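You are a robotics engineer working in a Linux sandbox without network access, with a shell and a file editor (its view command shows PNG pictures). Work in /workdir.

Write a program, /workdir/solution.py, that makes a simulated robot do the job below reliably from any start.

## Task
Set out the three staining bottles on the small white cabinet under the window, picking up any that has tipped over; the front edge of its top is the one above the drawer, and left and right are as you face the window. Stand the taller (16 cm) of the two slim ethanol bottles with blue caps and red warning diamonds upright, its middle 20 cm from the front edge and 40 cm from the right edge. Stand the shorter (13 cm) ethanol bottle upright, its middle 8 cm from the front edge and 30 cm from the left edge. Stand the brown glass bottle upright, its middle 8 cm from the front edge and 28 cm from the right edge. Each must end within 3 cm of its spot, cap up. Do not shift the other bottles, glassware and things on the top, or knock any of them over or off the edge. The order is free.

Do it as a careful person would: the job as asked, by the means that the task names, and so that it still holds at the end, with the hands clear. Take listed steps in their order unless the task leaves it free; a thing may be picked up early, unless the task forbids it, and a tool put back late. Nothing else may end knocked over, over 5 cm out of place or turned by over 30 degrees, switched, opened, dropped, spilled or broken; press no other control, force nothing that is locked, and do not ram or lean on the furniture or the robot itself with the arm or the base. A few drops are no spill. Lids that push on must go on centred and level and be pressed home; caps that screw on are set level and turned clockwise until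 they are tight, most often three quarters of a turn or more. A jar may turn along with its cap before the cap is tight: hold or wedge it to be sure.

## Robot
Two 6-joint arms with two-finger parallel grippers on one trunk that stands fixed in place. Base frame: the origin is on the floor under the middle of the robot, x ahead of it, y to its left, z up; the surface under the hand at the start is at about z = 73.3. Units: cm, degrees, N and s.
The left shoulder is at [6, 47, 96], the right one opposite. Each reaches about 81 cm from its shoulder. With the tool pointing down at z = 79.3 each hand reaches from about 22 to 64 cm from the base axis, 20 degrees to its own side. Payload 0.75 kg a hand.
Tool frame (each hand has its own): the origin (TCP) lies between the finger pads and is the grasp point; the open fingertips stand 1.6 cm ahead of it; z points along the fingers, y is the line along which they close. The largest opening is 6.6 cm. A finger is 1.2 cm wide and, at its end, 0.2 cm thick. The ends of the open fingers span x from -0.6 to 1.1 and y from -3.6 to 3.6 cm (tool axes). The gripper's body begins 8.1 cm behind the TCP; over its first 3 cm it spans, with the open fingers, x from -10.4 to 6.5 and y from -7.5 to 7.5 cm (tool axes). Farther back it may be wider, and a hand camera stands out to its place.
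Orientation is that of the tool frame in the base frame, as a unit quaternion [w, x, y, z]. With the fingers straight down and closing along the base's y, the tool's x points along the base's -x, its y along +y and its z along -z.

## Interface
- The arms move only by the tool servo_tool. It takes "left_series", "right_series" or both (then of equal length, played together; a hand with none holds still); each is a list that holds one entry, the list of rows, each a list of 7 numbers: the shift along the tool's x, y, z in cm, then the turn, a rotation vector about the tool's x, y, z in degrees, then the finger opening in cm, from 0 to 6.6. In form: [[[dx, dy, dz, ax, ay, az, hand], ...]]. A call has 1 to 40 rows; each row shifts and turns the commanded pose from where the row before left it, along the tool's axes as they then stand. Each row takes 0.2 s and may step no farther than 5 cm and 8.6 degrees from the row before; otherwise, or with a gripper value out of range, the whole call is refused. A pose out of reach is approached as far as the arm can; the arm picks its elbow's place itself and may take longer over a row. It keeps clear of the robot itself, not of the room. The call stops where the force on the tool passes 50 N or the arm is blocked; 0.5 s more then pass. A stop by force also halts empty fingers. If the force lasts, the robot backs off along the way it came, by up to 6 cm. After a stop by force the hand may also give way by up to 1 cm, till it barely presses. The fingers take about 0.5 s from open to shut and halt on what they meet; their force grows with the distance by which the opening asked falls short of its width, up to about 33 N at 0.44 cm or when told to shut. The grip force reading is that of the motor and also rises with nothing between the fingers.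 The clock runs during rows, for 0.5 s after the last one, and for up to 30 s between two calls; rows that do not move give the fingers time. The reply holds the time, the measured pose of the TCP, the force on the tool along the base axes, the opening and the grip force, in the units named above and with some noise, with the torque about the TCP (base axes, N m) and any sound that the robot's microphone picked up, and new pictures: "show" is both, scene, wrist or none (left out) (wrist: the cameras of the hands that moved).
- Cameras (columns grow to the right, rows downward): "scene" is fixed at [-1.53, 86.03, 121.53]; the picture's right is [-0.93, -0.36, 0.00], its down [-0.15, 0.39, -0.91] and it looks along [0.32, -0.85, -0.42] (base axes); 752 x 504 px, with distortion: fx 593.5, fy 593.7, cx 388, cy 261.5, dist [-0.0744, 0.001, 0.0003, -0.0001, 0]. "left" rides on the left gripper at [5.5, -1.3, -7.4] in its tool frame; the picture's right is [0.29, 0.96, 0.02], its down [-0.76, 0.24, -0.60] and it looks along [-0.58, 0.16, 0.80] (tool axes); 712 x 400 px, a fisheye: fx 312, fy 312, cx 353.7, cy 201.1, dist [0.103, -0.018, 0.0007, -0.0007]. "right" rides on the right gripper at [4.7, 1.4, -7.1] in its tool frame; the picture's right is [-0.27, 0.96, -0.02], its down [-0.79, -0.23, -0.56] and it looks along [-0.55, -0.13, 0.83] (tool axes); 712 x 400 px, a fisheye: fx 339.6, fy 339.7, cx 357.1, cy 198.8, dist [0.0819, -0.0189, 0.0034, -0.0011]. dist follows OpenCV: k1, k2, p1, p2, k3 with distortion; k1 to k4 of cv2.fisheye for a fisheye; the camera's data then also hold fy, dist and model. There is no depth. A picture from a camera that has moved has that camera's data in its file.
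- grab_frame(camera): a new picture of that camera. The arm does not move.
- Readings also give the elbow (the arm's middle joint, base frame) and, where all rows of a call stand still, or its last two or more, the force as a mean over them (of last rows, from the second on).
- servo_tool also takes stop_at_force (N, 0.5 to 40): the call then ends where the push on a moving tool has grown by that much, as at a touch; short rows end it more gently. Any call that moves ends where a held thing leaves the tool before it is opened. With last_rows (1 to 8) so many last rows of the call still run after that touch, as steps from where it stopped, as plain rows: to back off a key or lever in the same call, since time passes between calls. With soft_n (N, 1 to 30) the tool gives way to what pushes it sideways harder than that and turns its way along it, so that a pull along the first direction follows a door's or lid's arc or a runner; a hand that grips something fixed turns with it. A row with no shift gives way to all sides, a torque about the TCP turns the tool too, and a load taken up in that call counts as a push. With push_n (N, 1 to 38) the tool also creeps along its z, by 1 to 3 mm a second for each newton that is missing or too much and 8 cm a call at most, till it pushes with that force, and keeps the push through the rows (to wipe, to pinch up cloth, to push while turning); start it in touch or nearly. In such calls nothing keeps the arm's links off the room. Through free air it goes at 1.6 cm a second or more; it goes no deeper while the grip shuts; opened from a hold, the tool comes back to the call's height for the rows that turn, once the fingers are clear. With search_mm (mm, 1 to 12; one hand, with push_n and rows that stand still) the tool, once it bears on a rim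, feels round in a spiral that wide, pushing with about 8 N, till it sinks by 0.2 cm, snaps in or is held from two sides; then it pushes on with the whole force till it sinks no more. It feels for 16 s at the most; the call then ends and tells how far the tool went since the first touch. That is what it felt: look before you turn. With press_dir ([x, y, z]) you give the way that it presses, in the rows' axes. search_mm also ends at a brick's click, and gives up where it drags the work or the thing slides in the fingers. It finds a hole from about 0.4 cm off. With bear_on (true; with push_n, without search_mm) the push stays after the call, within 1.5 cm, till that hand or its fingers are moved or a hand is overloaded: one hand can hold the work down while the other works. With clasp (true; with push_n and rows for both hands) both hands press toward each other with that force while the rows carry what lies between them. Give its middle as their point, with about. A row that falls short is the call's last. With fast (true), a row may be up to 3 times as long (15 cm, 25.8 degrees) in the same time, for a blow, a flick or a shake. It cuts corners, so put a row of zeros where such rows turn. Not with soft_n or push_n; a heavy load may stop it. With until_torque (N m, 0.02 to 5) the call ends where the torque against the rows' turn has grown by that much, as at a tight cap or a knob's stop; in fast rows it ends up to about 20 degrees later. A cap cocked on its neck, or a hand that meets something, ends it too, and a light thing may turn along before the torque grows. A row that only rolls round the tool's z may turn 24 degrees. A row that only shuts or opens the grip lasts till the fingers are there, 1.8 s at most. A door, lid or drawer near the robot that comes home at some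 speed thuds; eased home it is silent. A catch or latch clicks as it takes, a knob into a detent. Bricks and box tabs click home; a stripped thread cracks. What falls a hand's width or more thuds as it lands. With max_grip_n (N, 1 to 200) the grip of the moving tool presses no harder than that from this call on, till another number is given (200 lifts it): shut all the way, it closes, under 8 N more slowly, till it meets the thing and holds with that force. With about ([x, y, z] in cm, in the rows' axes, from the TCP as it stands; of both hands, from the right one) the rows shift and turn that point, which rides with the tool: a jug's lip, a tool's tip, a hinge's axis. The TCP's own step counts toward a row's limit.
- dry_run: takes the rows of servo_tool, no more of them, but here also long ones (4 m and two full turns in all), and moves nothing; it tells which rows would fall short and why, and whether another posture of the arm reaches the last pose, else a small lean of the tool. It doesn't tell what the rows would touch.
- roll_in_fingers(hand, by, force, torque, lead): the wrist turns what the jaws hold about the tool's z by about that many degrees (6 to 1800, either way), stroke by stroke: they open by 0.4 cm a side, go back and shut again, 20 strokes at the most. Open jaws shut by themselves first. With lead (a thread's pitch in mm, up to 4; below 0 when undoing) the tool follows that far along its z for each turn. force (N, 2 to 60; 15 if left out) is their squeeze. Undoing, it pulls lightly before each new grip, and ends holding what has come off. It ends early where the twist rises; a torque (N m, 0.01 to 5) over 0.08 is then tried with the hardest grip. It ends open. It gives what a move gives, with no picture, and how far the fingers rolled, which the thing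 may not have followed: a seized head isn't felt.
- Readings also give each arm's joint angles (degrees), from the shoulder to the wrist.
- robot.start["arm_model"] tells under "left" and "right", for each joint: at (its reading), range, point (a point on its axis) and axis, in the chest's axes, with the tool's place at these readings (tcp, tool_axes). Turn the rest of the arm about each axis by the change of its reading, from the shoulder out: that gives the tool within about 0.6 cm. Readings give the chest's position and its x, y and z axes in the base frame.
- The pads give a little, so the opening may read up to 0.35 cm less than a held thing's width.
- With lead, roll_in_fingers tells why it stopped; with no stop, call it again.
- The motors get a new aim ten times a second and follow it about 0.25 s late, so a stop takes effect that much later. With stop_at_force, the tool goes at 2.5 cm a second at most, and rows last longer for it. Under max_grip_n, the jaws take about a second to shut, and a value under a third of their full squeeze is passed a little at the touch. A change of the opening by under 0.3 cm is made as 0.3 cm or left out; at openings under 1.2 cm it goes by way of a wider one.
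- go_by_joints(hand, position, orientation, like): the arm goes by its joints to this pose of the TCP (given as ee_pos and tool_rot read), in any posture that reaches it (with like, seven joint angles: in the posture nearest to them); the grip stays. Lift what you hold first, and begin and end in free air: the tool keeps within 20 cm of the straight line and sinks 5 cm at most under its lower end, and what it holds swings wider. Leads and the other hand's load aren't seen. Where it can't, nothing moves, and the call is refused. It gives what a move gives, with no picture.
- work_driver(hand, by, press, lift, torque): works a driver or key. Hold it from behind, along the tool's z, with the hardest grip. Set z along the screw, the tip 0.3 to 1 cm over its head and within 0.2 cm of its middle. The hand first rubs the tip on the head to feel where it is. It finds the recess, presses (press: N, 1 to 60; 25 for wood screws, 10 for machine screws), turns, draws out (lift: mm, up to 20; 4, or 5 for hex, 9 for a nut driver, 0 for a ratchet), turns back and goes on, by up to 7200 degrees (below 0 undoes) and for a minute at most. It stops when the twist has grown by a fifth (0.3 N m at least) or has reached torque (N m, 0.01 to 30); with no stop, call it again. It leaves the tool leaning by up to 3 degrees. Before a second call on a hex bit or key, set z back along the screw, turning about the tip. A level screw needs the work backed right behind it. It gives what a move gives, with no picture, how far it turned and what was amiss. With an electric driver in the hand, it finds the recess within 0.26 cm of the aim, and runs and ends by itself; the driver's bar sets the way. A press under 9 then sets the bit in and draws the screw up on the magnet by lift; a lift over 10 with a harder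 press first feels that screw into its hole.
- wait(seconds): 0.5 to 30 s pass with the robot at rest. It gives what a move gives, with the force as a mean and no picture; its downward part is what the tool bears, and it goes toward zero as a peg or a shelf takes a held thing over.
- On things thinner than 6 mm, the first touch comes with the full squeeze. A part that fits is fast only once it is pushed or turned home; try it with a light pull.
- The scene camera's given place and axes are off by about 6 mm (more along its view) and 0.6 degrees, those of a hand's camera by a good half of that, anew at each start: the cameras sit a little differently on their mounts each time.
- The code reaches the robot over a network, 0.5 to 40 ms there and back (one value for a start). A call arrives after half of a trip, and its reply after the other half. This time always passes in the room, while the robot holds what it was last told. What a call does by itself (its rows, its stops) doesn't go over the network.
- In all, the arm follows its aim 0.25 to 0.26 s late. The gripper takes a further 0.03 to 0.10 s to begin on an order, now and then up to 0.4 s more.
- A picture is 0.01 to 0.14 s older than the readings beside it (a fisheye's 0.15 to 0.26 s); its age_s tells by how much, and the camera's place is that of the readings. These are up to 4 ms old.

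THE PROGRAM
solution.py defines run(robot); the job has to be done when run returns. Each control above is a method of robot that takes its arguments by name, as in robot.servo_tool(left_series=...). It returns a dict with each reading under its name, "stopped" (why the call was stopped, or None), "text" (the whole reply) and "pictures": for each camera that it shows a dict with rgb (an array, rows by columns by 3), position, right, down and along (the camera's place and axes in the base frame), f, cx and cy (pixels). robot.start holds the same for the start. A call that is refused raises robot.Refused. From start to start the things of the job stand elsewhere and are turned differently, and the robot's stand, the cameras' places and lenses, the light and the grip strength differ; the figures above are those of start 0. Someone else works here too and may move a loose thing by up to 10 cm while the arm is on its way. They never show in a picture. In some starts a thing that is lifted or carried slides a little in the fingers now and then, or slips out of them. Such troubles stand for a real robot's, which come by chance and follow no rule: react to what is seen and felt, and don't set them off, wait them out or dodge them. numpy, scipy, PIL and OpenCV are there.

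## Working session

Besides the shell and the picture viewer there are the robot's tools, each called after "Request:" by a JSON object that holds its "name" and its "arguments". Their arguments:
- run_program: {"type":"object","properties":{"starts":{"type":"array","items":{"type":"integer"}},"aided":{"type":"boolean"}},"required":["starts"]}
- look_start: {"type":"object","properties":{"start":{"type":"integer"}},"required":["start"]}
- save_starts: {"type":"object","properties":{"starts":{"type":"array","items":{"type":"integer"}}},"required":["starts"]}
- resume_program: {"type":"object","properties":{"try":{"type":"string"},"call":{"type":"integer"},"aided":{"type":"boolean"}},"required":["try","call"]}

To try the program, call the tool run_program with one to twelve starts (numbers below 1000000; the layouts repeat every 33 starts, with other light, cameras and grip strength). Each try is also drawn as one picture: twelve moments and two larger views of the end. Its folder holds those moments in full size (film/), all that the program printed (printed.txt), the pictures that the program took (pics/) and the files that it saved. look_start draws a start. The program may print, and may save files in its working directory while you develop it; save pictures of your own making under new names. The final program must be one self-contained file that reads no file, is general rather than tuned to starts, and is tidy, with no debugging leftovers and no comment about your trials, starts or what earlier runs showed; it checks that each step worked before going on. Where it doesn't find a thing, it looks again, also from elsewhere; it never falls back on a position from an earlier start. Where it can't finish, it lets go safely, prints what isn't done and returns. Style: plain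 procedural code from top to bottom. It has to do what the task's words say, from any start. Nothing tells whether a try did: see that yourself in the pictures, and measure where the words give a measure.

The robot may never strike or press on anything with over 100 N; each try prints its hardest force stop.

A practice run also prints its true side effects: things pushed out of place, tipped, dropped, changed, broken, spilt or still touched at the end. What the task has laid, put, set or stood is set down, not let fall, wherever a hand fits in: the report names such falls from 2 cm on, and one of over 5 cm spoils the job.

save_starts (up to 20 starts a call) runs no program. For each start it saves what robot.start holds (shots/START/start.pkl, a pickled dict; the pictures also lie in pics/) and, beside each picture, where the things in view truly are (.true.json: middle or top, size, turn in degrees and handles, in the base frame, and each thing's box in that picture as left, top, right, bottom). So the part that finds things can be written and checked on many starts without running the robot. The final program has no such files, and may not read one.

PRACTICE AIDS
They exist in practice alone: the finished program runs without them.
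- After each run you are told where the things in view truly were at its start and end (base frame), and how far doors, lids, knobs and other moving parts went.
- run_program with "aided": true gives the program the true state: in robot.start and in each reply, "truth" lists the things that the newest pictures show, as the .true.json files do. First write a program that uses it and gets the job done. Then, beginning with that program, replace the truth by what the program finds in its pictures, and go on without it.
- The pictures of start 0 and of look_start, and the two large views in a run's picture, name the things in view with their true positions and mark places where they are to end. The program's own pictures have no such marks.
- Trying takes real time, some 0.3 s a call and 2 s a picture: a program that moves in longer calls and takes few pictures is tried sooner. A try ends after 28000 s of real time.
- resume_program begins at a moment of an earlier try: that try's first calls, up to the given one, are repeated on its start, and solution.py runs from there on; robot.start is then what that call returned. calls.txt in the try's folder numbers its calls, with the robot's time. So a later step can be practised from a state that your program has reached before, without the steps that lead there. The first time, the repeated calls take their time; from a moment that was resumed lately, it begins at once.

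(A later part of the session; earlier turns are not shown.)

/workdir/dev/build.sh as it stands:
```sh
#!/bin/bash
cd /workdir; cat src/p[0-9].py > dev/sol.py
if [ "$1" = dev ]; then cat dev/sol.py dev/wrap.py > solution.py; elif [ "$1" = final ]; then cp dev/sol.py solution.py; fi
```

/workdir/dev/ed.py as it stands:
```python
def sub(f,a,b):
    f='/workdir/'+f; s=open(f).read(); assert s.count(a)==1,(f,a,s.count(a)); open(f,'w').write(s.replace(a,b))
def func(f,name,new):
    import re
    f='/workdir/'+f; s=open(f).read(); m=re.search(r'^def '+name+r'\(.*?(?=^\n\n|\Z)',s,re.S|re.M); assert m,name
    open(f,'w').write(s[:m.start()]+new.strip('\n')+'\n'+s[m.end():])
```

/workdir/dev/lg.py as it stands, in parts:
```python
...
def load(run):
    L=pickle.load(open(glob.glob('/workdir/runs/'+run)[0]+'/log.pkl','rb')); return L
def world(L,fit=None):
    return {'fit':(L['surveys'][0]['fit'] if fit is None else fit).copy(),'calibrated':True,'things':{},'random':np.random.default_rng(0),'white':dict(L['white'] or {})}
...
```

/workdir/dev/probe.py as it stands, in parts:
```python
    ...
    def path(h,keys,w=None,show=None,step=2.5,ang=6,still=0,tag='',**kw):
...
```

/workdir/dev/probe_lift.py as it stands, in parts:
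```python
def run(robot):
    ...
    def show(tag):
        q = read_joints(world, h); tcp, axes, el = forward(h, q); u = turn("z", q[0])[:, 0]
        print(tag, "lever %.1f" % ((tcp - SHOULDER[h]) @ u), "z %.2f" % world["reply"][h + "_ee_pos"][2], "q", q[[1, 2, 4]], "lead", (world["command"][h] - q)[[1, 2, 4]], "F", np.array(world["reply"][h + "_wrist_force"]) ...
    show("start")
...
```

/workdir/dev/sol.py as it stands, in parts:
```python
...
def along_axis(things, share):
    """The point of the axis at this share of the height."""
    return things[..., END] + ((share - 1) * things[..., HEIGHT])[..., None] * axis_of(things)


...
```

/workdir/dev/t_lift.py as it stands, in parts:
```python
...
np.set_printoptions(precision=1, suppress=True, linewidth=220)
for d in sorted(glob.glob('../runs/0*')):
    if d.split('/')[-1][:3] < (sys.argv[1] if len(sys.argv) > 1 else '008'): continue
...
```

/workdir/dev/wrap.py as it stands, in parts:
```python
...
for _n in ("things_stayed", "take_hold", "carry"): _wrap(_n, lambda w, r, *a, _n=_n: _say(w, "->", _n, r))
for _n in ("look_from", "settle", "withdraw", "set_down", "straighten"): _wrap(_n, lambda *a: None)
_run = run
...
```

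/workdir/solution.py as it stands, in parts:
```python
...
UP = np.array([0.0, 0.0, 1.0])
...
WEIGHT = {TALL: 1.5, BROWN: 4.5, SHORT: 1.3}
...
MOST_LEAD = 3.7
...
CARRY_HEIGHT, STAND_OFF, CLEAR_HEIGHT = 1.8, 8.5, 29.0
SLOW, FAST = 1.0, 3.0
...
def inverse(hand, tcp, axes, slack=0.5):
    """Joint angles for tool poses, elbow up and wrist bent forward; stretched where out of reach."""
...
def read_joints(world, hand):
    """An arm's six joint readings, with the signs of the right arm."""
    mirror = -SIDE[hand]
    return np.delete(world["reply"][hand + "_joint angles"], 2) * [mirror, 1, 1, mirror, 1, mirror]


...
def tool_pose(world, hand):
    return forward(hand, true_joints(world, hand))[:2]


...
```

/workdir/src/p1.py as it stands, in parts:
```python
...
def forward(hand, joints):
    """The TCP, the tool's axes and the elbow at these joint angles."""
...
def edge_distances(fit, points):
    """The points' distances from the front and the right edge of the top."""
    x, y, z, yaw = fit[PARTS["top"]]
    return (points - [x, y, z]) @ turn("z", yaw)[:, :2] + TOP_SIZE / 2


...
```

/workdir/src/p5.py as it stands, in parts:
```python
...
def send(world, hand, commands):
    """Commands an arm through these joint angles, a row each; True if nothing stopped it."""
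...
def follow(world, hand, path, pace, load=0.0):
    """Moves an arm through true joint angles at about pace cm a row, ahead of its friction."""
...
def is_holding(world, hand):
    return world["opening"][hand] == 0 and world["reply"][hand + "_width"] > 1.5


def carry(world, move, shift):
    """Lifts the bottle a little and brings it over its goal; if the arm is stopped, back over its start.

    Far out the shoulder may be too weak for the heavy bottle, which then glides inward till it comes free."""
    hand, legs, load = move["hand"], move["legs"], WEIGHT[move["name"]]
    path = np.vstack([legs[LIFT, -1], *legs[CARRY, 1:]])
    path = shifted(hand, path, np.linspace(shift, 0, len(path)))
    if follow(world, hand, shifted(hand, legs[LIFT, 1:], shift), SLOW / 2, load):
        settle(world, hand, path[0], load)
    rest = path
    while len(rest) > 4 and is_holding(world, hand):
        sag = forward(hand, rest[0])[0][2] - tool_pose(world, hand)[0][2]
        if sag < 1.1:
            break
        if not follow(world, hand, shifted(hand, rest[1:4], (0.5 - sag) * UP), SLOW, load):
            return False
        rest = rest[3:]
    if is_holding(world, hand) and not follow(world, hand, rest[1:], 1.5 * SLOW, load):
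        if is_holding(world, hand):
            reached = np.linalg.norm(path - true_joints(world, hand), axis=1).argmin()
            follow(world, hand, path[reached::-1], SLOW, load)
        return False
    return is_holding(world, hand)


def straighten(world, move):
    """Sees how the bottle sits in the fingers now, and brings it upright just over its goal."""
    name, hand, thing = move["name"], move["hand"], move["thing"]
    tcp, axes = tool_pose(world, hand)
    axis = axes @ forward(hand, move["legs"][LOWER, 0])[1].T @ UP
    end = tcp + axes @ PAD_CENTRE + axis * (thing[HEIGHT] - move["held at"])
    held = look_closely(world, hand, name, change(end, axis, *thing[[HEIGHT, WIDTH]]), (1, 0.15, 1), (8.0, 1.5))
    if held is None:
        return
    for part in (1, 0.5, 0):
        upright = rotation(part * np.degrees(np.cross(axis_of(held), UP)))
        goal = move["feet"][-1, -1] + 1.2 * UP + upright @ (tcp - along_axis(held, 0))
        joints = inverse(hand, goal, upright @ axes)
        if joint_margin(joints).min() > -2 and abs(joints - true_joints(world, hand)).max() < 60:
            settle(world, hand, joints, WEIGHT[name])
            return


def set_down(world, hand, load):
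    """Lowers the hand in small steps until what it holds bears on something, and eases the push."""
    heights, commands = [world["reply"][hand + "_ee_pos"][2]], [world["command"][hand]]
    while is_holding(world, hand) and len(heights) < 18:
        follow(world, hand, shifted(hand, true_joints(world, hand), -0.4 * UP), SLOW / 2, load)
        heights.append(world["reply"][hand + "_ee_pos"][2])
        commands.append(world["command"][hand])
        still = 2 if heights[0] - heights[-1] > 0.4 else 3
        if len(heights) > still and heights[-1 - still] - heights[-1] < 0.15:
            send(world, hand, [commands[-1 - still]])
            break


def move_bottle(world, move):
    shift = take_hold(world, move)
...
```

Request:
{"name": "run_program", "arguments": {"starts": [88]}}

```text
start 88: the program ran to its end; ended at 343 s after 224 calls; force stops 0; side effects: none; picture: runs/017_start88/film.png
truly, at the start (base frame, cm): ethanol bottle middle [45.4, -19.6, 83.8], turned -89.0 degrees; window cabinet top top [59.8, 4.8, 73.7], turned -89.0 degrees; ethanol bottle middle [46.1, 19.6, 80.5], turned 143.0 degrees; reagent bottle middle [65.3, -13.4, 81.5], turned 37.0 degrees; conical flask middle [55.1, 24.3, 82.9], turned -45.0 degrees; powder jar cap middle [41.7, -20.2, 74.6], turned -39.0 degrees; conical flask middle [46.0, 34.4, 81.0], turned -89.0 degrees; powder jar middle [73.5, 16.1, 81.9], turned -104.0 degrees
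truly, at the end (base frame, cm): ethanol bottle middle [53.1, 4.6, 82.0], turned -47.0 degrees; window cabinet top top [59.8, 4.8, 73.7], turned -89.0 degrees; ethanol bottle middle [42.3, 14.1, 80.5], turned 135.0 degrees; reagent bottle middle [43.3, -7.3, 81.5], turned 26.0 degrees; conical flask middle [46.0, 34.4, 81.0], turned -89.0 degrees; powder jar cap middle [41.7, -20.3, 74.6], turned -39.0 degrees; conical flask middle [55.1, 24.3, 82.9], turned -45.0 degrees
truly, parts that move: window cabinet drawer slides from 0 (shut) to 380 (open) mm: 0 at the start, 0 to 0 on the way, 0 at the end
moves ['tr', 'br', 'sl'] 477s
```

```bash
cd /workdir/dev; export OMP_NUM_THREADS=1; cat err.py; echo "88 59.8 4.8 -89 53.1 4.6 42.3 14.1 43.3 -7.3" | python err.py; python sumr.py 017; grep -vE "look_from|CLOSE take|take_hold" ../runs/017_start88/trace.txt | cut -c1-150 | sed -n 1,75p
```

```text
import sys,numpy as np
# each line: start topx topy yaw tallx tally shortx shorty brownx browny
for l in sys.stdin:
    s,x,y,a,*p=map(float,l.split()); a=np.radians(a+90); R=np.array([[np.cos(a),-np.sin(a)],[np.sin(a),np.cos(a)]])
    e=(np.reshape(p,(3,2))-[x,y])@R+[25,40]-[(20,40),(8,50),(8,28)]; print(int(s),'tall/short/brown',np.linalg.norm(e,axis=1).round(1),e.round(1).tolist())
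88 tall/short/brown [1.7 0.5 0.3] [[-1.7, -0.1], [-0.3, -0.4], [0.3, 0.2]]
017_start88 settles 9 views 60 189 tle/carry [-0.3, 0.0, -1.7]
   2.1  l z 105.76 err [ 0.27  0.08 -0.24] lead [-0.4 -0.9  0.6  0.4  0.1 -0.1] w 6.59 
  31.2 SURVEY top [59.73  5.08 73.76  1.63] missing set()
  31.2     tall ethanol bottle uv [10.6 16.4] foot 1.8 [ 0.    0.    1.   16.67  4.52]
  31.2     brown bottle uv [30.75 22.06] foot 0.1 [ 0.    0.    1.06 15.5   6.65]
  31.2     short ethanol bottle uv [12.22 55.68] foot 0.0 [ 0.    0.    1.   13.46  4.47]
  31.2 plan tall ethanol bottle right spot cost 1.4 clear 1.2 pitch 73 held 11.1 off 0.0
  59.0 -> things_stayed True
  78.7 opening 5.0 w 5.0 F 0.0 z 13.27 
  79.8 opening 0.0 w 4.07 F 32.8 z 13.35 
  82.0 move_bottle/carry r z 15.52 err [-0.15 -0.05 -0.59] lead [ 0.1 -2.   0.2  0.3 -0.3 -0.5] w 4.07 
  83.1 carry/settle r z 16.31 err [ 0.04 -0.1   0.2 ] lead [ 0.  -1.5 -0.5 -0.   0.1  0.2] w 4.07 
  84.2 carry/settle r z 16.21 err [ 0.13 -0.05  0.1 ] lead [ 0.3  0.5 -0.4 -0.3  0.1  0.1] w 4.07 
  88.7 move_bottle/carry r z 12.77 err [ 0.17 -0.02 -0.35] lead [ 0.  -0.   0.1 -1.   0.2  0.9] w 4.07 
  88.7 -> carry True
  89.7 CLOSE straighten tall ethanol bottle ('end', [0.14, -0.11, 0.23], 'axis', [-0.5, -0.8, 0.0])
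  91.9 straighten/settle r z 12.10 err [ 0.24 -0.11 -0.2 ] lead [ 0.4 -0.   0.7 -0.2  0.2  0.5] w 4.07 
  93.5 straighten/settle r z 11.65 err [-0.15 -0.09 -0.65] lead [ 0.4 -2.9  0.5 -0.6  0.1  0.9] w 4.07 
  95.8 move_bottle/set_down r z 11.60 err [-0.08  0.25  0.35] lead [ 0.2  0.5 -0.1 -0.8  0.1  1.1] w 4.07 
  96.8 move_bottle/set_down r z 11.70 err [0.19 0.23 0.5 ] lead [ 0.2  0.4  0.5 -1.2  0.2  1.6] w 4.07 
  97.9 move_bottle/set_down r z 11.62 err [0.1  0.17 0.32] lead [ 0.2  0.3  0.  -0.5  0.1  1. ] w 4.07 
  99.8 opening 4.8 w 4.79 F 0.0 z 12.19 
 100.9 opening 6.6 w 6.59 F 0.2 z 12.51 
 103.2 move_bottle/withdraw r z 18.33 err [ 0.05  0.07 -0.18] lead [ 0.2 -2.6  0.2 -0.9 -0.2  1. ] w 6.59 
 108.1 move_bottle/withdraw r z 32.02 err [ 0.08  0.05 -0.22] lead [-0.  -0.9  0.4  0.1  0.3 -0.4] w 6.59 
 137.5 SURVEY top [59.73  5.08 73.76  1.63] missing set()
 137.5     tall ethanol bottle uv [18.91 40.42] foot 0.1 [ 0.    0.    1.06 16.52  4.47]
 137.5     brown bottle uv [30.75 22.05] foot 0.1 [ 0.    0.    1.06 15.53  6.64]
 137.5     short ethanol bottle uv [12.22 55.67] foot 0.0 [ 0.    0.    1.   13.46  4.45]
 137.5 plan brown bottle right spot cost 0.5 clear 4.8 pitch 78 held 14.3 off 0.0
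 164.2 -> things_stayed True
 185.6 opening 3.8 w 3.78 F 0.0 z 14.98 
 186.7 opening 0.0 w 3.17 F 32.9 z 14.98 
 188.6 move_bottle/carry r z 14.97 err [-0.25  0.03 -1.68] lead [ 0.2 -4.4  0.7 -0.7  0.1  0.5] w 3.17 
 190.5 move_bottle/carry r z 15.37 err [ 0.02 -0.21 -0.04] lead [ 0.3 -3.1  0.7 -1.1  0.7  1.1] w 3.17 
 192.4 move_bottle/carry r z 15.30 err [-0.14 -0.17 -0.51] lead [ 0.3 -3.3  0.6 -0.3  0.5  0.6] w 3.17 
 194.1 move_bottle/carry r z 15.57 err [ 0.03 -0.25 -0.18] lead [ 0.4 -3.2  0.6 -0.6  0.5  0.8] w 3.17 
 196.2 move_bottle/carry r z 16.08 err [-0.02 -0.22 -0.22] lead [ 0.5 -2.8  0.3 -0.2  0.7  0.3] w 3.17 
 196.2 -> carry True
 197.2 CLOSE straighten brown bottle ('end', [-0.05, -0.01, -0.08], 'axis', [1.6, -0.0, -0.0])
 199.8 straighten/settle r z 15.56 err [ 0.01 -0.12 -0.21] lead [ 0.5  0.  -0.4 -0.7  0.5  0.5] w 3.17 
 201.0 straighten/settle r z 15.73 err [-0.01  0.04 -0.05] lead [ 0.4 -1.3  0.2 -0.7  0.4  0.5] w 3.17 
 202.5 move_bottle/set_down r z 15.38 err [ 0.   -0.01  0.05] lead [ 0.4  0.2 -0.5 -0.5  0.3  0.2] w 3.17 
 203.4 move_bottle/set_down r z 14.87 err [ 0.01  0.02 -0.11] lead [ 0.4  0.  -0.4 -0.5  0.3  0.4] w 3.17 
 204.5 move_bottle/set_down r z 14.80 err [0.03 0.04 0.32] lead [ 0.4  0.4 -0.4 -0.2  0.1  0.4] w 3.17 
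 205.4 move_bottle/set_down r z 14.81 err [0.06 0.12 0.41] lead [ 0.4  0.6 -0.2  0.  -0.   0.7] w 3.17 
 207.2 opening 3.9 w 3.89 F 0.0 z 14.72 
 208.3 opening 6.6 w 6.59 F 0.0 z 14.67 
 210.5 move_bottle/withdraw r z 20.23 err [-0.09  0.07 -0.44] lead [ 0.3 -1.9 -0.2  0.1 -0.1  0.3] w 6.59 
 215.6 move_bottle/withdraw r z 32.03 err [-0.03 -0.02 -0.21] lead [-0.2 -0.8  0.2  0.2  0.2 -0.2] w 6.59 
 245.3 SURVEY top [59.73  5.08 73.76  1.63] missing set()
 245.3     tall ethanol bottle uv [18.89 40.41] foot 0.0 [ 0.    0.    1.06 16.57  4.45]
 245.3     brown bottle uv [ 8.76 28.78] foot 0.1 [ 0.    0.    1.06 15.54  6.64]
 245.3     short ethanol bottle uv [12.22 55.65] foot 0.0 [ 0.    0.    1.   13.47  4.46]
 245.3 plan short ethanol bottle left spot cost 0.3 clear 2.5 pitch 43 held 8.4 off 0.0
 270.7 -> things_stayed True
 289.6 opening 5.0 w 5.0 F 0.1 z 8.72 
 290.7 opening 0.0 w 4.18 F 33.1 z 8.72 
 293.0 move_bottle/carry l z 10.29 err [-0.15  0.04 -0.35] lead [-0.2 -1.7 -0.5  0.3  0.5  0.1] w 4.18 
 293.9 carry/settle l z 10.63 err [ 0.03 -0.01 -0.01] lead [-0.3 -1.9 -0.1  0.9  0.1 -0.7] w 4.18 
 296.6 move_bottle/carry l z 10.44 err [-0.12 -0.19 -0.04] lead [-0.1  0.4 -0.2  0.1  0.1  0. ] w 4.18 
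 296.6 -> carry True
 297.6 CLOSE straighten short ethanol bottle ('end', [0.06, 0.04, 0.19], 'axis', [-1.7, -0.5, -0.0])
 299.8 straighten/settle l z 9.69 err [ 0.01 -0.05 -0.  ] lead [ 0.1  0.3  0.1  0.4 -0.7 -0.2] w 4.18 
 300.9 move_bottle/set_down l z 9.29 err [ 0.07 -0.19  0.  ] lead [ 0.1  0.5  0.5  0.3 -0.2  0.2] w 4.18 
 302.0 move_bottle/set_down l z 8.92 err [0.09 0.05 0.03] lead [ 0.   0.5  0.5  0.2 -0.3 -0.2] w 4.18 
 302.9 move_bottle/set_down l z 8.75 err [0.07 0.01 0.23] lead [ 0.   0.7  0.6  0.1 -0.5 -0.5] w 4.18 
 303.8 move_bottle/set_down l z 8.75 err [ 0.12 -0.07  0.4 ] lead [ 0.   1.1  0.6 -0.  -0.6 -0.7] w 4.18 
 306.1 opening 4.9 w 4.86 F 0.1 z 8.73 
 307.6 opening 6.6 w 6.55 F 0.1 z 8.72 
 309.9 move_bottle/withdraw l z 14.13 err [-0.14 -0.1  -0.58] lead [-0.1 -2.1  0.2  0.3 -0.1 -0.3] w 6.55 
 313.8 move_bottle/withdraw l z 32.37 err [-0.14 -0.12  0.13] lead [ 0.4 -0.6  0.3  0.   0.4  0.6] w 6.55 
 342.9 SURVEY top [59.73  5.08 73.76  1.63] missing set()
 342.9     tall ethanol bottle uv [18.9  40.41] foot -0.0 [ 0.    0.    1.   16.59  4.45]
 342.9     brown bottle uv [ 8.77 28.77] foot 0.1 [ 0.    0.    1.06 15.48  6.66]
 342.9     short ethanol bottle uv [ 8.3  50.19] foot 0.0 [ 0.    0.    1.   13.42  4.51]
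```

View /workdir/runs/017_start88/film.png

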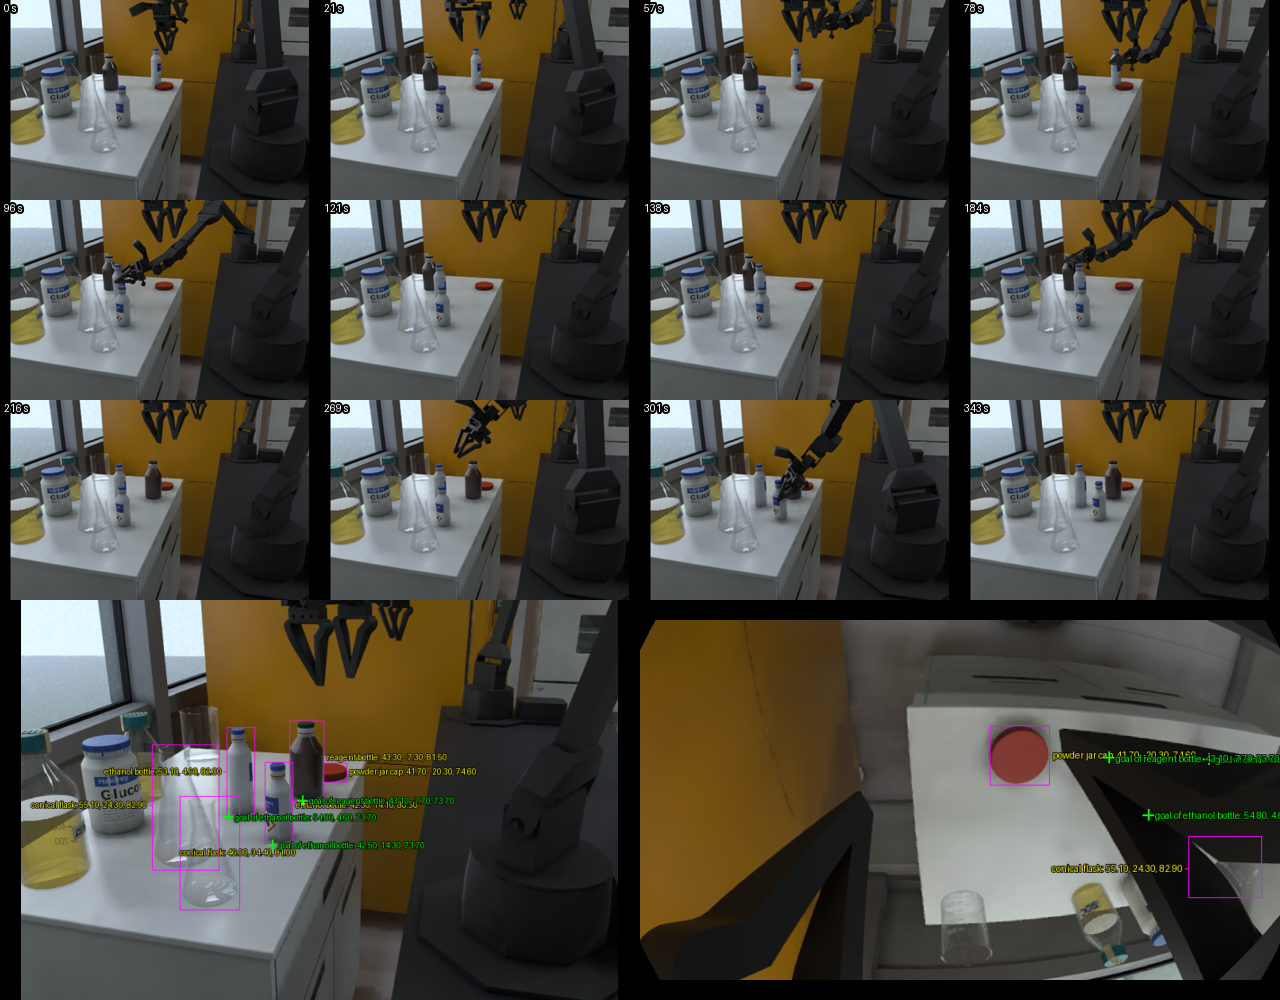

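```bash
cd /workdir/dev; export OMP_NUM_THREADS=1; python - <<'EOF'
from lg import *
L=load('017_start88'); fit=L['surveys'][0]['fit']
for c in L['calls']:
    if 83<c['reply']['clock']<105:
        h=c['hand']; t,a,_=S.forward(h,c['true'])
        print(c['reply']['clock'],c['tag'][-8:],'aim',c['aim'].round(1),'true',c['true'].round(1),'uv',S.edge_distances(fit,t),'aimuv',S.edge_distances(fit,S.forward(h,c['aim'])[0]),c['reply'][h+'_ee_pos'],c['reply'][h+'_wrist_force'])
EOF
cat > t_put.py <<'EOF'
from lg import *
import re
for r in sorted(glob.glob('../runs/0*')):
    if not os.path.exists(r+'/trace.txt') or os.path.basename(r)[:3]<sys.argv[1]: continue
    L=load(os.path.basename(r)); C=L['calls']; T=open(r+'/trace.txt').read()
    ends=[i for i in range(len(C)-1) if C[i]['tag'].endswith('set_down') and not C[i+1]['tag'].endswith('set_down')]
    for i in ends[:4]:
        c=C[i]; h=c['hand']; t=c['reply']['clock']
        k=[v['survey'] for v in L['views'] if v['reply']['clock']>t][0]
        m=L['moves'][k-1]; s=L['surveys'][k]; n=m['name']
        if n not in s['things'] or (len(sys.argv)>2 and n[0] not in sys.argv[2]): continue
        e=S.edge_distances(s['fit'],S.along_axis(s['things'][n],0))-S.edge_distances(s['fit'],m['feet'][-1,-1])
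        j=i
        while C[j]['tag'].endswith('set_down'): j-=1
        j2=j
        while C[j2]['tag'].startswith('straighten'): j2-=1
        z=[c_['reply'][h+'_ee_pos'][2]-c['reply'][h+'_ee_pos'][2] for c_ in C[j2:j+1]]
        op=[float(x[1]) for x in re.findall(r'^ *([\d.]+) opening .* z ([\d.]+)',T,re.M) if t<float(x[0])<t+6]
        z0=S.forward(h,c['true'])[0][2]-s['fit'][2]
        print(os.path.basename(r)[:3],os.path.basename(r)[9:],n[0],h[0],'q',c['true'][[1,2,4]].round().astype(int),'err',e.round(1),'z',np.round(z,1).tolist(),'open',np.round(np.array(op)-z0,1).tolist())
EOF
python t_put.py 008 t
```

```text
83.1 y/settle aim [ 57.2  31.7 108.5 -90.   69.  138.2] true [ 57.   31.1 108.6 -89.6  68.6 137.4] uv [10.92 16.05] aimuv [10.88 16.14] [45.87, -18.96, 90.62] [0.2, 2.0, -11.5]
84.2 y/settle aim [ 57.2  31.7 108.5 -90.   69.  138.2] true [ 57.   31.6 108.3 -89.9  69.  138.2] uv [11.01 16.09] aimuv [10.88 16.14] [45.97, -18.9, 90.52] [-6.6, -9.7, 4.1]
88.7 le/carry aim [  55.2   56.4   64.2 -108.8   33.   122. ] true [  55.    56.8   63.7 -108.1   32.5  120.9] uv [20.45 40.33] aimuv [20.29 40.35] [54.33, 5.32, 86.58] [-12.5, -16.2, 7.0]
91.9 n/settle aim [  55.3   57.    64.1 -108.2   32.9  121.3] true [  55.1   57.4   63.9 -109.    32.9  121.7] uv [20.33 40.27] aimuv [20.09 40.39] [54.21, 5.27, 86.01] [3.2, 1.5, 3.7]
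93.5 n/settle aim [  55.3   57.    64.1 -108.2   32.9  121.3] true [  55.4   57.3   64.3 -107.4   32.7  120.2] uv [19.94 40.3 ] aimuv [20.09 40.39] [53.77, 5.34, 85.58] [13.2, 16.9, -14.1]
95.8 set_down aim [  55.4   57.8   64.1 -107.9   32.8  120.9] true [  55.6   57.7   63.8 -107.7   32.9  120.6] uv [19.87 40.55] aimuv [19.94 40.3 ] [53.78, 5.5, 85.56] [-10.1, -16.6, 7.6]
96.8 set_down aim [  55.6   58.2   63.6 -108.2   33.   121.2] true [  55.6   58.3   62.7 -107.8   33.   120.7] uv [20.06 40.78] aimuv [19.87 40.55] [53.92, 5.74, 85.56] [-8.6, -15.3, 10.1]
97.9 set_down aim [  55.6   58.8   62.5 -108.3   33.1  121.3] true [  55.6   58.9   62.1 -109.    33.2  121.9] uv [20.17 40.95] aimuv [20.06 40.78] [54.03, 5.96, 85.54] [-9.6, -14.6, 8.8]
103.2 withdraw aim [ 55.6  50.   64.8 -97.4  31.4 108.6] true [ 55.6  50.3  64.2 -96.3  31.3 107.3] uv [19.88 40.59] aimuv [19.82 40.52] [53.78, 5.5, 92.17] [0.3, 0.8, -8.3]
008 0 t r q [56 76 46] err [-0.6  0.2] z [1.6, 0.0, 0.3, 0.0] open [-0.3, -0.5]
008 5 t r q [51 75 39] err [-0.1  0.1] z [1.4, 0.5, 0.5, 0.7] open [0.1, 0.0]
009 1 t r q [ 33 109  33] err [0.6 0.9] z [1.8] open [0.0, 0.0]
009 1 t r q [53 65 41] err [ 0.2 -0.5] z [1.2, 0.4] open [-0.1, -0.1]
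009 13 t r q [63 69 46] err [-0.8 -0.6] z [1.1, 0.3, 0.1] open [0.5, 0.8]
009 14 t r q [58 84 74] err [0.2 0.6] z [0.9, 0.2, 0.2] open [-0.3, -0.4]
009 32 t r q [62 61 47] err [-0.9 -0.1] z [1.4, 0.3] open [-0.4, -0.5]
009 34 t r q [63 69 59] err [ 0.7 -0.6] z [1.2, 0.5] open [-0.0, -0.0]
009 46 t r q [70 66 72] err [0.8 4.1] z [1.6, 0.0, 0.0, 0.3] open [-0.1, -0.1]
009 46 t l q [35 89 51] err [0.  0.2] z [1.5, 0.6] open [-0.1, -0.1]
011 68 t r q [62 70 43] err [-0.2 -0.2] z [0.9, 0.7] open [-0.2, -0.2]
011 69 t r q [57 83 65] err [-1.   0.5] z [1.2, 0.0, -0.0] open [-0.4, -0.7]
011 73 t r q [53 74 39] err [0.1 0. ] z [1.6, 0.8, 0.6, 1.1] open [-0.1, -0.2]
011 75 t r q [66 78 76] err [0.2 0.5] z [1.6] open [-0.3, -0.3]
011 77 t r q [62 75 60] err [-0.8  1.2] z [1.3, 0.3, 0.8] open [-0.3, -0.3]
011 78 t r q [66 61 62] err [-0.   0.8] z [1.2, 0.3, 0.2, 0.6] open [0.1, 0.1]
011 81 t r q [64 76 61] err [-0.   0.5] z [1.5, 0.6, 0.8] open [-0.2, -0.3]
011 82 t r q [61 75 60] err [0.3 0.9] z [1.4, 0.1] open [-0.3, -0.3]
013 72 t r q [67 72 70] err [-0.5  0.5] z [0.8, 0.0, 0.1] open [-0.1, -0.1]
014 83 t r q [54 70 37] err [-0.6  1.1] z [1.0, 0.9] open [-0.4, -0.5]
014 84 t r q [61 78 62] err [-0.7  0.1] z [1.0, 0.0, 0.2] open [-0.4, -0.5]
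014 85 t r q [59 80 63] err [-0.5  0.3] z [1.3, 0.0, 0.0, 0.0] open [-0.5, -0.5]
014 86 t r q [50 83 49] err [-0.2  0.1] z [0.9, 0.0, 0.3] open [-0.5, -0.6]
014 87 t r q [52 74 39] err [-0.7  0.2] z [1.2, 0.6, 0.7] open [-0.2, -0.1]
014 88 t r q [59 61 34] err [-0.4 -0. ] z [0.9, 0.2, 0.2] open [-0.5, -0.5]
014 89 t r q [55 72 38] err [0.  0.7] z [1.5, 1.0] open [-0.1, -0.1]
017 88 t r q [59 62 33] err [-1.5  0. ] z [1.0, 0.5, 0.0] open [0.6, 0.9]
```

```bash
cd /workdir/dev; python - <<'EOF'
from ed import *
func('src/p5.py','settle','''
def settle(world, hand, joints, load=0.0, within=0.2):
    """Corrects the arm until its TCP has come to where these joint angles put it, or comes no nearer."""
    misses = [np.inf, np.inf]
    for _ in range(4):
        misses.append(np.linalg.norm(tool_pose(world, hand)[0] - forward(hand, joints)[0]))
        straining = read_joints(world, hand)[1] - world["command"][hand][1] > MOST_LEAD
        if straining or misses[-1] < within or abs(misses[-1] - misses[-3]) < 0.1:
            break
        if not follow(world, hand, joints, SLOW, load):
            return False
    return True
''')
sub('src/p5.py','''        settle(world, hand, path[0], load)
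''','''        settle(world, hand, path[0], load, within=0.45)
''')
sub('src/p5.py','''+ 1.2 * UP + upright''','''+ CARRY_HEIGHT * UP + upright''')
sub('src/p5.py','''            settle(world, hand, joints, WEIGHT[name])
''','''            if follow(world, hand, joints, SLOW, WEIGHT[name]):
                settle(world, hand, joints, WEIGHT[name], within=1.2)
''')
func('src/p5.py','set_down','''
def set_down(world, hand, load):
    """Lowers the hand in small steps until what it holds bears on something, and eases the push."""
    (x, y, _), axes = tool_pose(world, hand)
    heights, commands = [world["reply"][hand + "_ee_pos"][2]], []
    while is_holding(world, hand) and len(heights) < 18:
        lower = np.array([x, y, tool_pose(world, hand)[0][2] - 0.4])
        follow(world, hand, inverse(hand, lower, axes), SLOW / 2, load)
        heights.append(world["reply"][hand + "_ee_pos"][2])
        commands.append(world["command"][hand])
        if len(commands) > 2 and heights[-3] - heights[-1] < 0.15:
            send(world, hand, [commands[-3]])
            break
''')
EOF
./build.sh dev; python -c "import ast;ast.parse(open('../solution.py').read())"
```

```text
(no output)
```

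Request:
{"name": "run_program", "arguments": {"starts": [55]}}

```text
start 55: the program ran to its end; ended at 87 s after 52 calls; force stops 0; side effects: dropper2 is still touched; picture: runs/018_start55/film.png
truly, at the start (base frame, cm): ethanol bottle middle [45.4, -19.6, 83.8], turned -89.0 degrees; window cabinet top top [59.8, 4.8, 73.7], turned -89.0 degrees; ethanol bottle middle [46.1, 19.6, 80.5], turned 143.0 degrees; reagent bottle middle [65.3, -13.4, 81.5], turned 37.0 degrees; powder jar cap middle [41.7, -20.2, 74.6], turned -39.0 degrees; conical flask middle [55.1, 24.3, 82.9], turned -45.0 degrees; conical flask middle [46.0, 34.4, 81.0], turned -89.0 degrees
truly, at the end (base frame, cm): ethanol bottle middle [45.4, -19.7, 86.8], turned -89.0 degrees; window cabinet top top [59.8, 4.8, 73.7], turned -89.0 degrees; ethanol bottle middle [46.1, 19.6, 80.5], turned 143.0 degrees; reagent bottle middle [65.3, -13.4, 81.5], turned 37.0 degrees; powder jar cap middle [41.7, -20.2, 74.6], turned -39.0 degrees; conical flask middle [46.0, 34.4, 81.0], turned -89.0 degrees; glass beaker middle [77.0, -26.7, 80.1], turned -132.0 degrees; conical flask middle [55.1, 24.3, 82.9], turned -45.0 degrees; media bottle middle [76.2, 2.6, 82.7], turned -41.0 degrees; window cabinet drawer middle [50.1, 4.5, 58.0], slid to 0.0 (shut 0.0, open 38.0)
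truly, parts that move: window cabinet drawer slides from 0 (shut) to 380 (open) mm: 0 at the start, 0 to 0 on the way, 0 at the end
*k)
             ~^^^^^^^^^^^^^^^^
  File "solution.py", line 1117, in move_bottle
    if carry(world, move, shift) and move["aim"] != "open space":
       ~~~~~^^^^^^^^^^^^^^^^^^^^
  File "solution.py", line 1165, in g
    try: r = f(world, *a, **k)
             ~^^^^^^^^^^^^^^^^
  File "solution.py", line 1064, in carry
    settle(world, hand, path[0], load, within=0.45)
    ~~~~~~^^^^^^^^^^^^^^^^^^^^^^^^^^^^^^^^^^^^^^^^^
  File "solution.py", line 1167, in g
    after(world, r, *a, **k); return r
    ~~~~~^^^^^^^^^^^^^^^^^^^
TypeError: <lambda>() got an unexpected keyword argument 'within'

moves [] 118s
```

```bash
cd /workdir/dev; python - <<'EOF'
from ed import *
sub('dev/wrap.py','lambda *a: None','lambda *a, **k: None')
EOF
./build.sh dev
```

```text
(no output)
```

Request:
{"name": "run_program", "arguments": {"starts": [55]}}

```text
start 55: the program ran to its end; ended at 350 s after 224 calls; force stops 0; side effects: none; picture: runs/019_start55/film.png
truly, at the start (base frame, cm): ethanol bottle middle [45.4, -19.6, 83.8], turned -89.0 degrees; window cabinet top top [59.8, 4.8, 73.7], turned -89.0 degrees; ethanol bottle middle [46.1, 19.6, 80.5], turned 143.0 degrees; reagent bottle middle [65.3, -13.4, 81.5], turned 37.0 degrees; powder jar cap middle [41.7, -20.2, 74.6], turned -39.0 degrees; conical flask middle [55.1, 24.3, 82.9], turned -45.0 degrees; conical flask middle [46.0, 34.4, 81.0], turned -89.0 degrees
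truly, at the end (base frame, cm): ethanol bottle middle [54.3, 4.8, 82.0], turned -47.0 degrees; window cabinet top top [59.8, 4.8, 73.7], turned -89.0 degrees; ethanol bottle middle [42.1, 14.0, 80.5], turned 128.0 degrees; reagent bottle middle [42.9, -7.4, 81.5], turned 25.0 degrees; conical flask middle [46.0, 34.4, 81.0], turned -89.0 degrees; powder jar cap middle [41.7, -20.2, 74.6], turned -39.0 degrees; conical flask middle [55.1, 24.3, 82.9], turned -45.0 degrees
truly, parts that move: window cabinet drawer slides from 0 (shut) to 380 (open) mm: 0 at the start, 0 to 0 on the way, 0 at the end
moves ['tr', 'br', 'sl'] 500s
```

Request:
{"name": "run_program", "arguments": {"starts": [90,91,92,93,94,95,96]}}

```text
start 90: the program ran to its end; ended at 435 s after 258 calls; force stops 0; side effects: none; picture: runs/020_start90/film.png
truly, at the start (base frame, cm): ethanol bottle middle [49.9, -19.9, 75.7], turned -74.0 degrees; window cabinet top top [53.4, 2.7, 73.4], turned -85.0 degrees; ethanol bottle middle [36.3, 17.6, 80.2], turned 79.0 degrees; reagent bottle middle [58.4, -10.7, 80.7], turned 177.0 degrees; powder jar cap middle [34.9, -23.6, 74.3], turned -119.0 degrees; conical flask middle [50.1, 23.3, 82.6], turned -57.0 degrees; glass beaker middle [71.0, -22.1, 79.8], turned -41.0 degrees; conical flask middle [37.8, 31.4, 80.7], turned -85.0 degrees; powder jar middle [66.4, 14.9, 80.6], turned -100.0 degrees; media bottle middle [69.8, 2.0, 82.4], turned -69.0 degrees; media bottle middle [63.7, 33.7, 84.8], turned -65.0 degrees
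truly, at the end (base frame, cm): ethanol bottle middle [47.6, 2.1, 81.7], turned -34.0 degrees; window cabinet top top [53.4, 2.7, 73.4], turned -85.0 degrees; ethanol bottle middle [35.2, 11.2, 80.2], turned 71.0 degrees; reagent bottle middle [37.4, -10.4, 80.7], turned -129.0 degrees; conical flask middle [37.8, 31.4, 80.7], turned -85.0 degrees; powder jar cap middle [34.9, -23.6, 74.3], turned -119.0 degrees; conical flask middle [50.1, 23.3, 82.6], turned -57.0 degrees; media bottle middle [63.7, 33.7, 84.8], turned -65.0 degrees
truly, parts that move: window cabinet drawer slides from 0 (shut) to 380 (open) mm: 0 at the start, 0 to 0 on the way, 0 at the end
moves ['tr', 'tr', 'br', 'sl'] 712s

start 91: the program ran to its end; ended at 360 s after 222 calls; force stops 0; side effects: none; picture: runs/020_start91/film.png
truly, at the start (base frame, cm): ethanol bottle middle [47.2, -25.5, 74.5], turned -97.0 degrees; window cabinet top top [55.2, 1.6, 72.3], turned -92.0 degrees; ethanol bottle middle [38.6, 20.5, 78.9], turned -94.0 degrees; reagent bottle middle [59.0, -15.7, 80.2], turned 85.0 degrees; conical flask middle [43.3, 32.0, 79.5], turned -92.0 degrees; conical flask middle [55.5, 13.6, 81.4], turned -88.0 degrees; powder jar cap middle [33.8, -22.5, 73.2], turned -74.0 degrees; powder jar middle [69.6, 12.0, 80.1], turned -107.0 degrees; media bottle middle [69.3, 31.1, 83.6], turned -72.0 degrees; media bottle middle [69.7, -2.1, 81.3], turned -126.0 degrees; window cabinet drawer middle [45.6, 1.9, 56.6], slid to 0.0 (shut 0.0, open 38.0)
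truly, at the end (base frame, cm): ethanol bottle middle [50.6, 2.0, 80.5], turned 22.0 degrees; window cabinet top top [55.2, 1.6, 72.3], turned -92.0 degrees; ethanol bottle middle [38.7, 12.1, 78.9], turned -103.0 degrees; reagent bottle middle [37.8, -9.7, 80.2], turned 79.0 degrees; conical flask middle [43.3, 32.0, 79.5], turned -92.0 degrees; powder jar cap middle [33.8, -22.5, 73.2], turned -74.0 degrees; conical flask middle [55.5, 13.6, 81.4], turned -88.0 degrees
truly, parts that move: window cabinet drawer slides from 0 (shut) to 380 (open) mm: 0 at the start, 0 to 0 on the way, 0 at the end
moves ['tr', 'br', 'sl'] 591s

start 92: the program ran to its end; ended at 430 s after 262 calls; force stops 0; side effects: none; picture: runs/020_start92/film.png
truly, at the start (base frame, cm): ethanol bottle middle [53.1, -29.4, 75.4], turned 105.0 degrees; window cabinet top top [58.5, -3.7, 73.3], turned -90.0 degrees; ethanol bottle middle [46.1, 14.4, 79.5], turned 95.0 degrees; reagent bottle middle [64.6, -23.1, 81.0], turned -10.0 degrees; powder jar cap middle [38.1, -28.8, 74.2], turned -132.0 degrees; conical flask middle [45.7, 26.3, 80.5], turned -90.0 degrees; glass beaker middle [67.1, -34.2, 79.6], turned -57.0 degrees; conical flask middle [60.6, 12.9, 82.4], turned -40.0 degrees
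truly, at the end (base frame, cm): ethanol bottle middle [53.2, -3.9, 81.0], turned 108.0 degrees; window cabinet top top [58.5, -3.7, 73.3], turned -90.0 degrees; ethanol bottle middle [41.4, 6.3, 79.5], turned 86.0 degrees; reagent bottle middle [41.2, -15.6, 81.0], turned -14.0 degrees; conical flask middle [45.7, 26.3, 80.5], turned -90.0 degrees; powder jar cap middle [38.1, -28.8, 74.2], turned -132.0 degrees; conical flask middle [60.6, 12.9, 82.4], turned -40.0 degrees
truly, parts that move: window cabinet drawer slides from 0 (shut) to 380 (open) mm: 0 at the start, 0 to 0 on the way, 0 at the end
moves ['tr', 'tr', 'br', 'sl'] 711s

start 93: the program ran to its end; ended at 363 s after 226 calls; force stops 0; side effects: none; picture: runs/020_start93/film.png
truly, at the start (base frame, cm): ethanol bottle middle [48.2, -22.9, 76.4], turned -93.0 degrees; ethanol bottle middle [40.7, 19.5, 81.0], turned -65.0 degrees; reagent bottle middle [57.7, -12.7, 81.9], turned 20.0 degrees; conical flask middle [53.9, 15.4, 83.2], turned -95.0 degrees; powder jar cap middle [33.0, -21.4, 74.9], turned -93.0 degrees; conical flask middle [39.7, 35.5, 81.3], turned -122.0 degrees; glass beaker middle [61.9, -32.7, 80.4], turned -63.0 degrees; powder jar middle [72.0, 14.7, 81.5], turned -87.0 degrees; window cabinet drawer middle [39.9, 2.3, 58.3], slid to 5.46 (shut 0.0, open 38.0); tip box middle [34.6, 2.9, 57.4], turned -93.0 degrees; media bottle middle [72.0, -3.0, 83.0], turned -94.0 degrees
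truly, at the end (base frame, cm): ethanol bottle middle [49.8, 1.7, 82.7], turned -48.0 degrees; ethanol bottle middle [38.6, 11.8, 81.0], turned -80.0 degrees; reagent bottle middle [37.4, -9.5, 81.9], turned 7.0 degrees; conical flask middle [39.7, 35.5, 81.3], turned -122.0 degrees; powder jar cap middle [33.0, -21.4, 74.9], turned -93.0 degrees; conical flask middle [53.9, 15.4, 83.2], turned -95.0 degrees; glass beaker middle [61.9, -32.7, 80.4], turned -63.0 degrees
truly, parts that move: window cabinet drawer slides from 0 (shut) to 380 (open) mm: 54.6 at the start, 54.6 to 54.6 on the way, 54.6 at the end
moves ['tr', 'br', 'sl'] 582s

start 94: the program ran to its end; ended at 369 s after 226 calls; force stops 0; side effects: none; picture: runs/020_start94/film.png
truly, at the start (base frame, cm): ethanol bottle middle [49.6, -19.5, 74.5], turned -83.0 degrees; window cabinet top top [54.8, 3.5, 72.4], turned -89.0 degrees; ethanol bottle middle [40.7, 21.3, 78.8], turned 131.0 degrees; reagent bottle middle [62.0, -12.3, 80.4], turned -114.0 degrees; powder jar cap middle [34.4, -21.1, 73.2], turned -90.0 degrees; conical flask middle [41.2, 33.2, 79.6], turned -89.0 degrees; glass beaker middle [64.4, -29.3, 78.7], turned -49.0 degrees; conical flask middle [51.8, 27.3, 81.5], turned -137.0 degrees; media bottle middle [69.8, 1.2, 81.3], turned -61.0 degrees; powder jar middle [68.6, 14.8, 79.8], turned -104.0 degrees
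truly, at the end (base frame, cm): ethanol bottle middle [48.3, 2.8, 80.3], turned -85.0 degrees; window cabinet top top [54.8, 3.5, 72.4], turned -89.0 degrees; ethanol bottle middle [37.2, 12.8, 78.8], turned 116.0 degrees; reagent bottle middle [37.8, -8.4, 80.4], turned -132.0 degrees; conical flask middle [41.2, 33.2, 79.6], turned -89.0 degrees; powder jar cap middle [34.4, -21.1, 73.2], turned -90.0 degrees; conical flask middle [51.8, 27.3, 81.5], turned -137.0 degrees; glass beaker middle [64.4, -29.3, 78.7], turned -49.0 degrees; media bottle middle [67.2, 33.8, 83.7], turned -69.0 degrees
truly, parts that move: window cabinet drawer slides from 0 (shut) to 380 (open) mm: 0 at the start, 0 to 0 on the way, 0 at the end
moves ['tr', 'br', 'sl'] 602s

start 95: the program ran to its end; ended at 358 s after 222 calls; force stops 0; side effects: none; picture: runs/020_start95/film.png
truly, at the start (base frame, cm): ethanol bottle middle [49.3, -25.5, 74.5], turned -82.0 degrees; window cabinet top top [57.3, -2.0, 72.4], turned -97.0 degrees; ethanol bottle middle [47.0, 18.9, 78.7], turned -137.0 degrees; reagent bottle middle [61.2, -21.4, 79.9], turned 104.0 degrees; powder jar cap middle [34.2, -24.9, 73.3], turned -45.0 degrees; conical flask middle [48.0, 29.4, 79.6], turned -97.0 degrees; conical flask middle [59.8, 20.8, 81.5], turned -51.0 degrees; glass beaker middle [70.6, -29.8, 78.7], turned -95.0 degrees; media bottle middle [72.9, -6.2, 81.4], turned -57.0 degrees; powder jar middle [72.5, 7.3, 80.6], turned -112.0 degrees
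truly, at the end (base frame, cm): ethanol bottle middle [51.7, -2.3, 80.2], turned 30.0 degrees; window cabinet top top [57.3, -2.0, 72.4], turned -97.0 degrees; ethanol bottle middle [41.1, 9.7, 78.7], turned -155.0 degrees; reagent bottle middle [39.2, -12.0, 79.9], turned 105.0 degrees; powder jar cap middle [34.2, -24.9, 73.3], turned -45.0 degrees; conical flask middle [48.0, 29.4, 79.6], turned -97.0 degrees; conical flask middle [59.8, 20.8, 81.5], turned -51.0 degrees
truly, parts that move: window cabinet drawer slides from 0 (shut) to 380 (open) mm: 0 at the start, 0 to 0 on the way, 0 at the end
moves ['tr', 'br', 'sl'] 587s

start 96: the program ran to its end; ended at 370 s after 225 calls; force stops 0; side effects: none; picture: runs/020_start96/film.png
truly, at the start (base frame, cm): ethanol bottle middle [54.7, -24.0, 76.2], turned -90.0 degrees; window cabinet top top [59.0, -0.3, 74.0], turned -90.0 degrees; ethanol bottle middle [45.4, 20.2, 80.5], turned 171.0 degrees; reagent bottle middle [63.3, -16.3, 81.6], turned -48.0 degrees; conical flask middle [55.1, 22.0, 83.2], turned -135.0 degrees; conical flask middle [46.0, 29.8, 81.3], turned -90.0 degrees; powder jar cap middle [38.7, -24.2, 74.9], turned -90.0 degrees; glass beaker middle [66.2, -32.5, 80.4], turned -33.0 degrees; powder jar middle [73.0, 10.7, 81.5], turned -105.0 degrees
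truly, at the end (base frame, cm): ethanol bottle middle [53.6, -0.4, 82.0], turned -76.0 degrees; window cabinet top top [59.0, -0.3, 74.0], turned -90.0 degrees; ethanol bottle middle [41.4, 9.8, 80.5], turned 149.0 degrees; reagent bottle middle [42.0, -12.1, 81.6], turned -67.0 degrees; conical flask middle [46.0, 29.8, 81.3], turned -90.0 degrees; powder jar cap middle [38.7, -24.2, 74.9], turned -90.0 degrees; conical flask middle [55.1, 22.0, 83.2], turned -135.0 degrees
truly, parts that move: window cabinet drawer slides from 0 (shut) to 380 (open) mm: 0 at the start, 0 to 0 on the way, 0 at the end
moves ['tr', 'br', 'sl'] 612s
```

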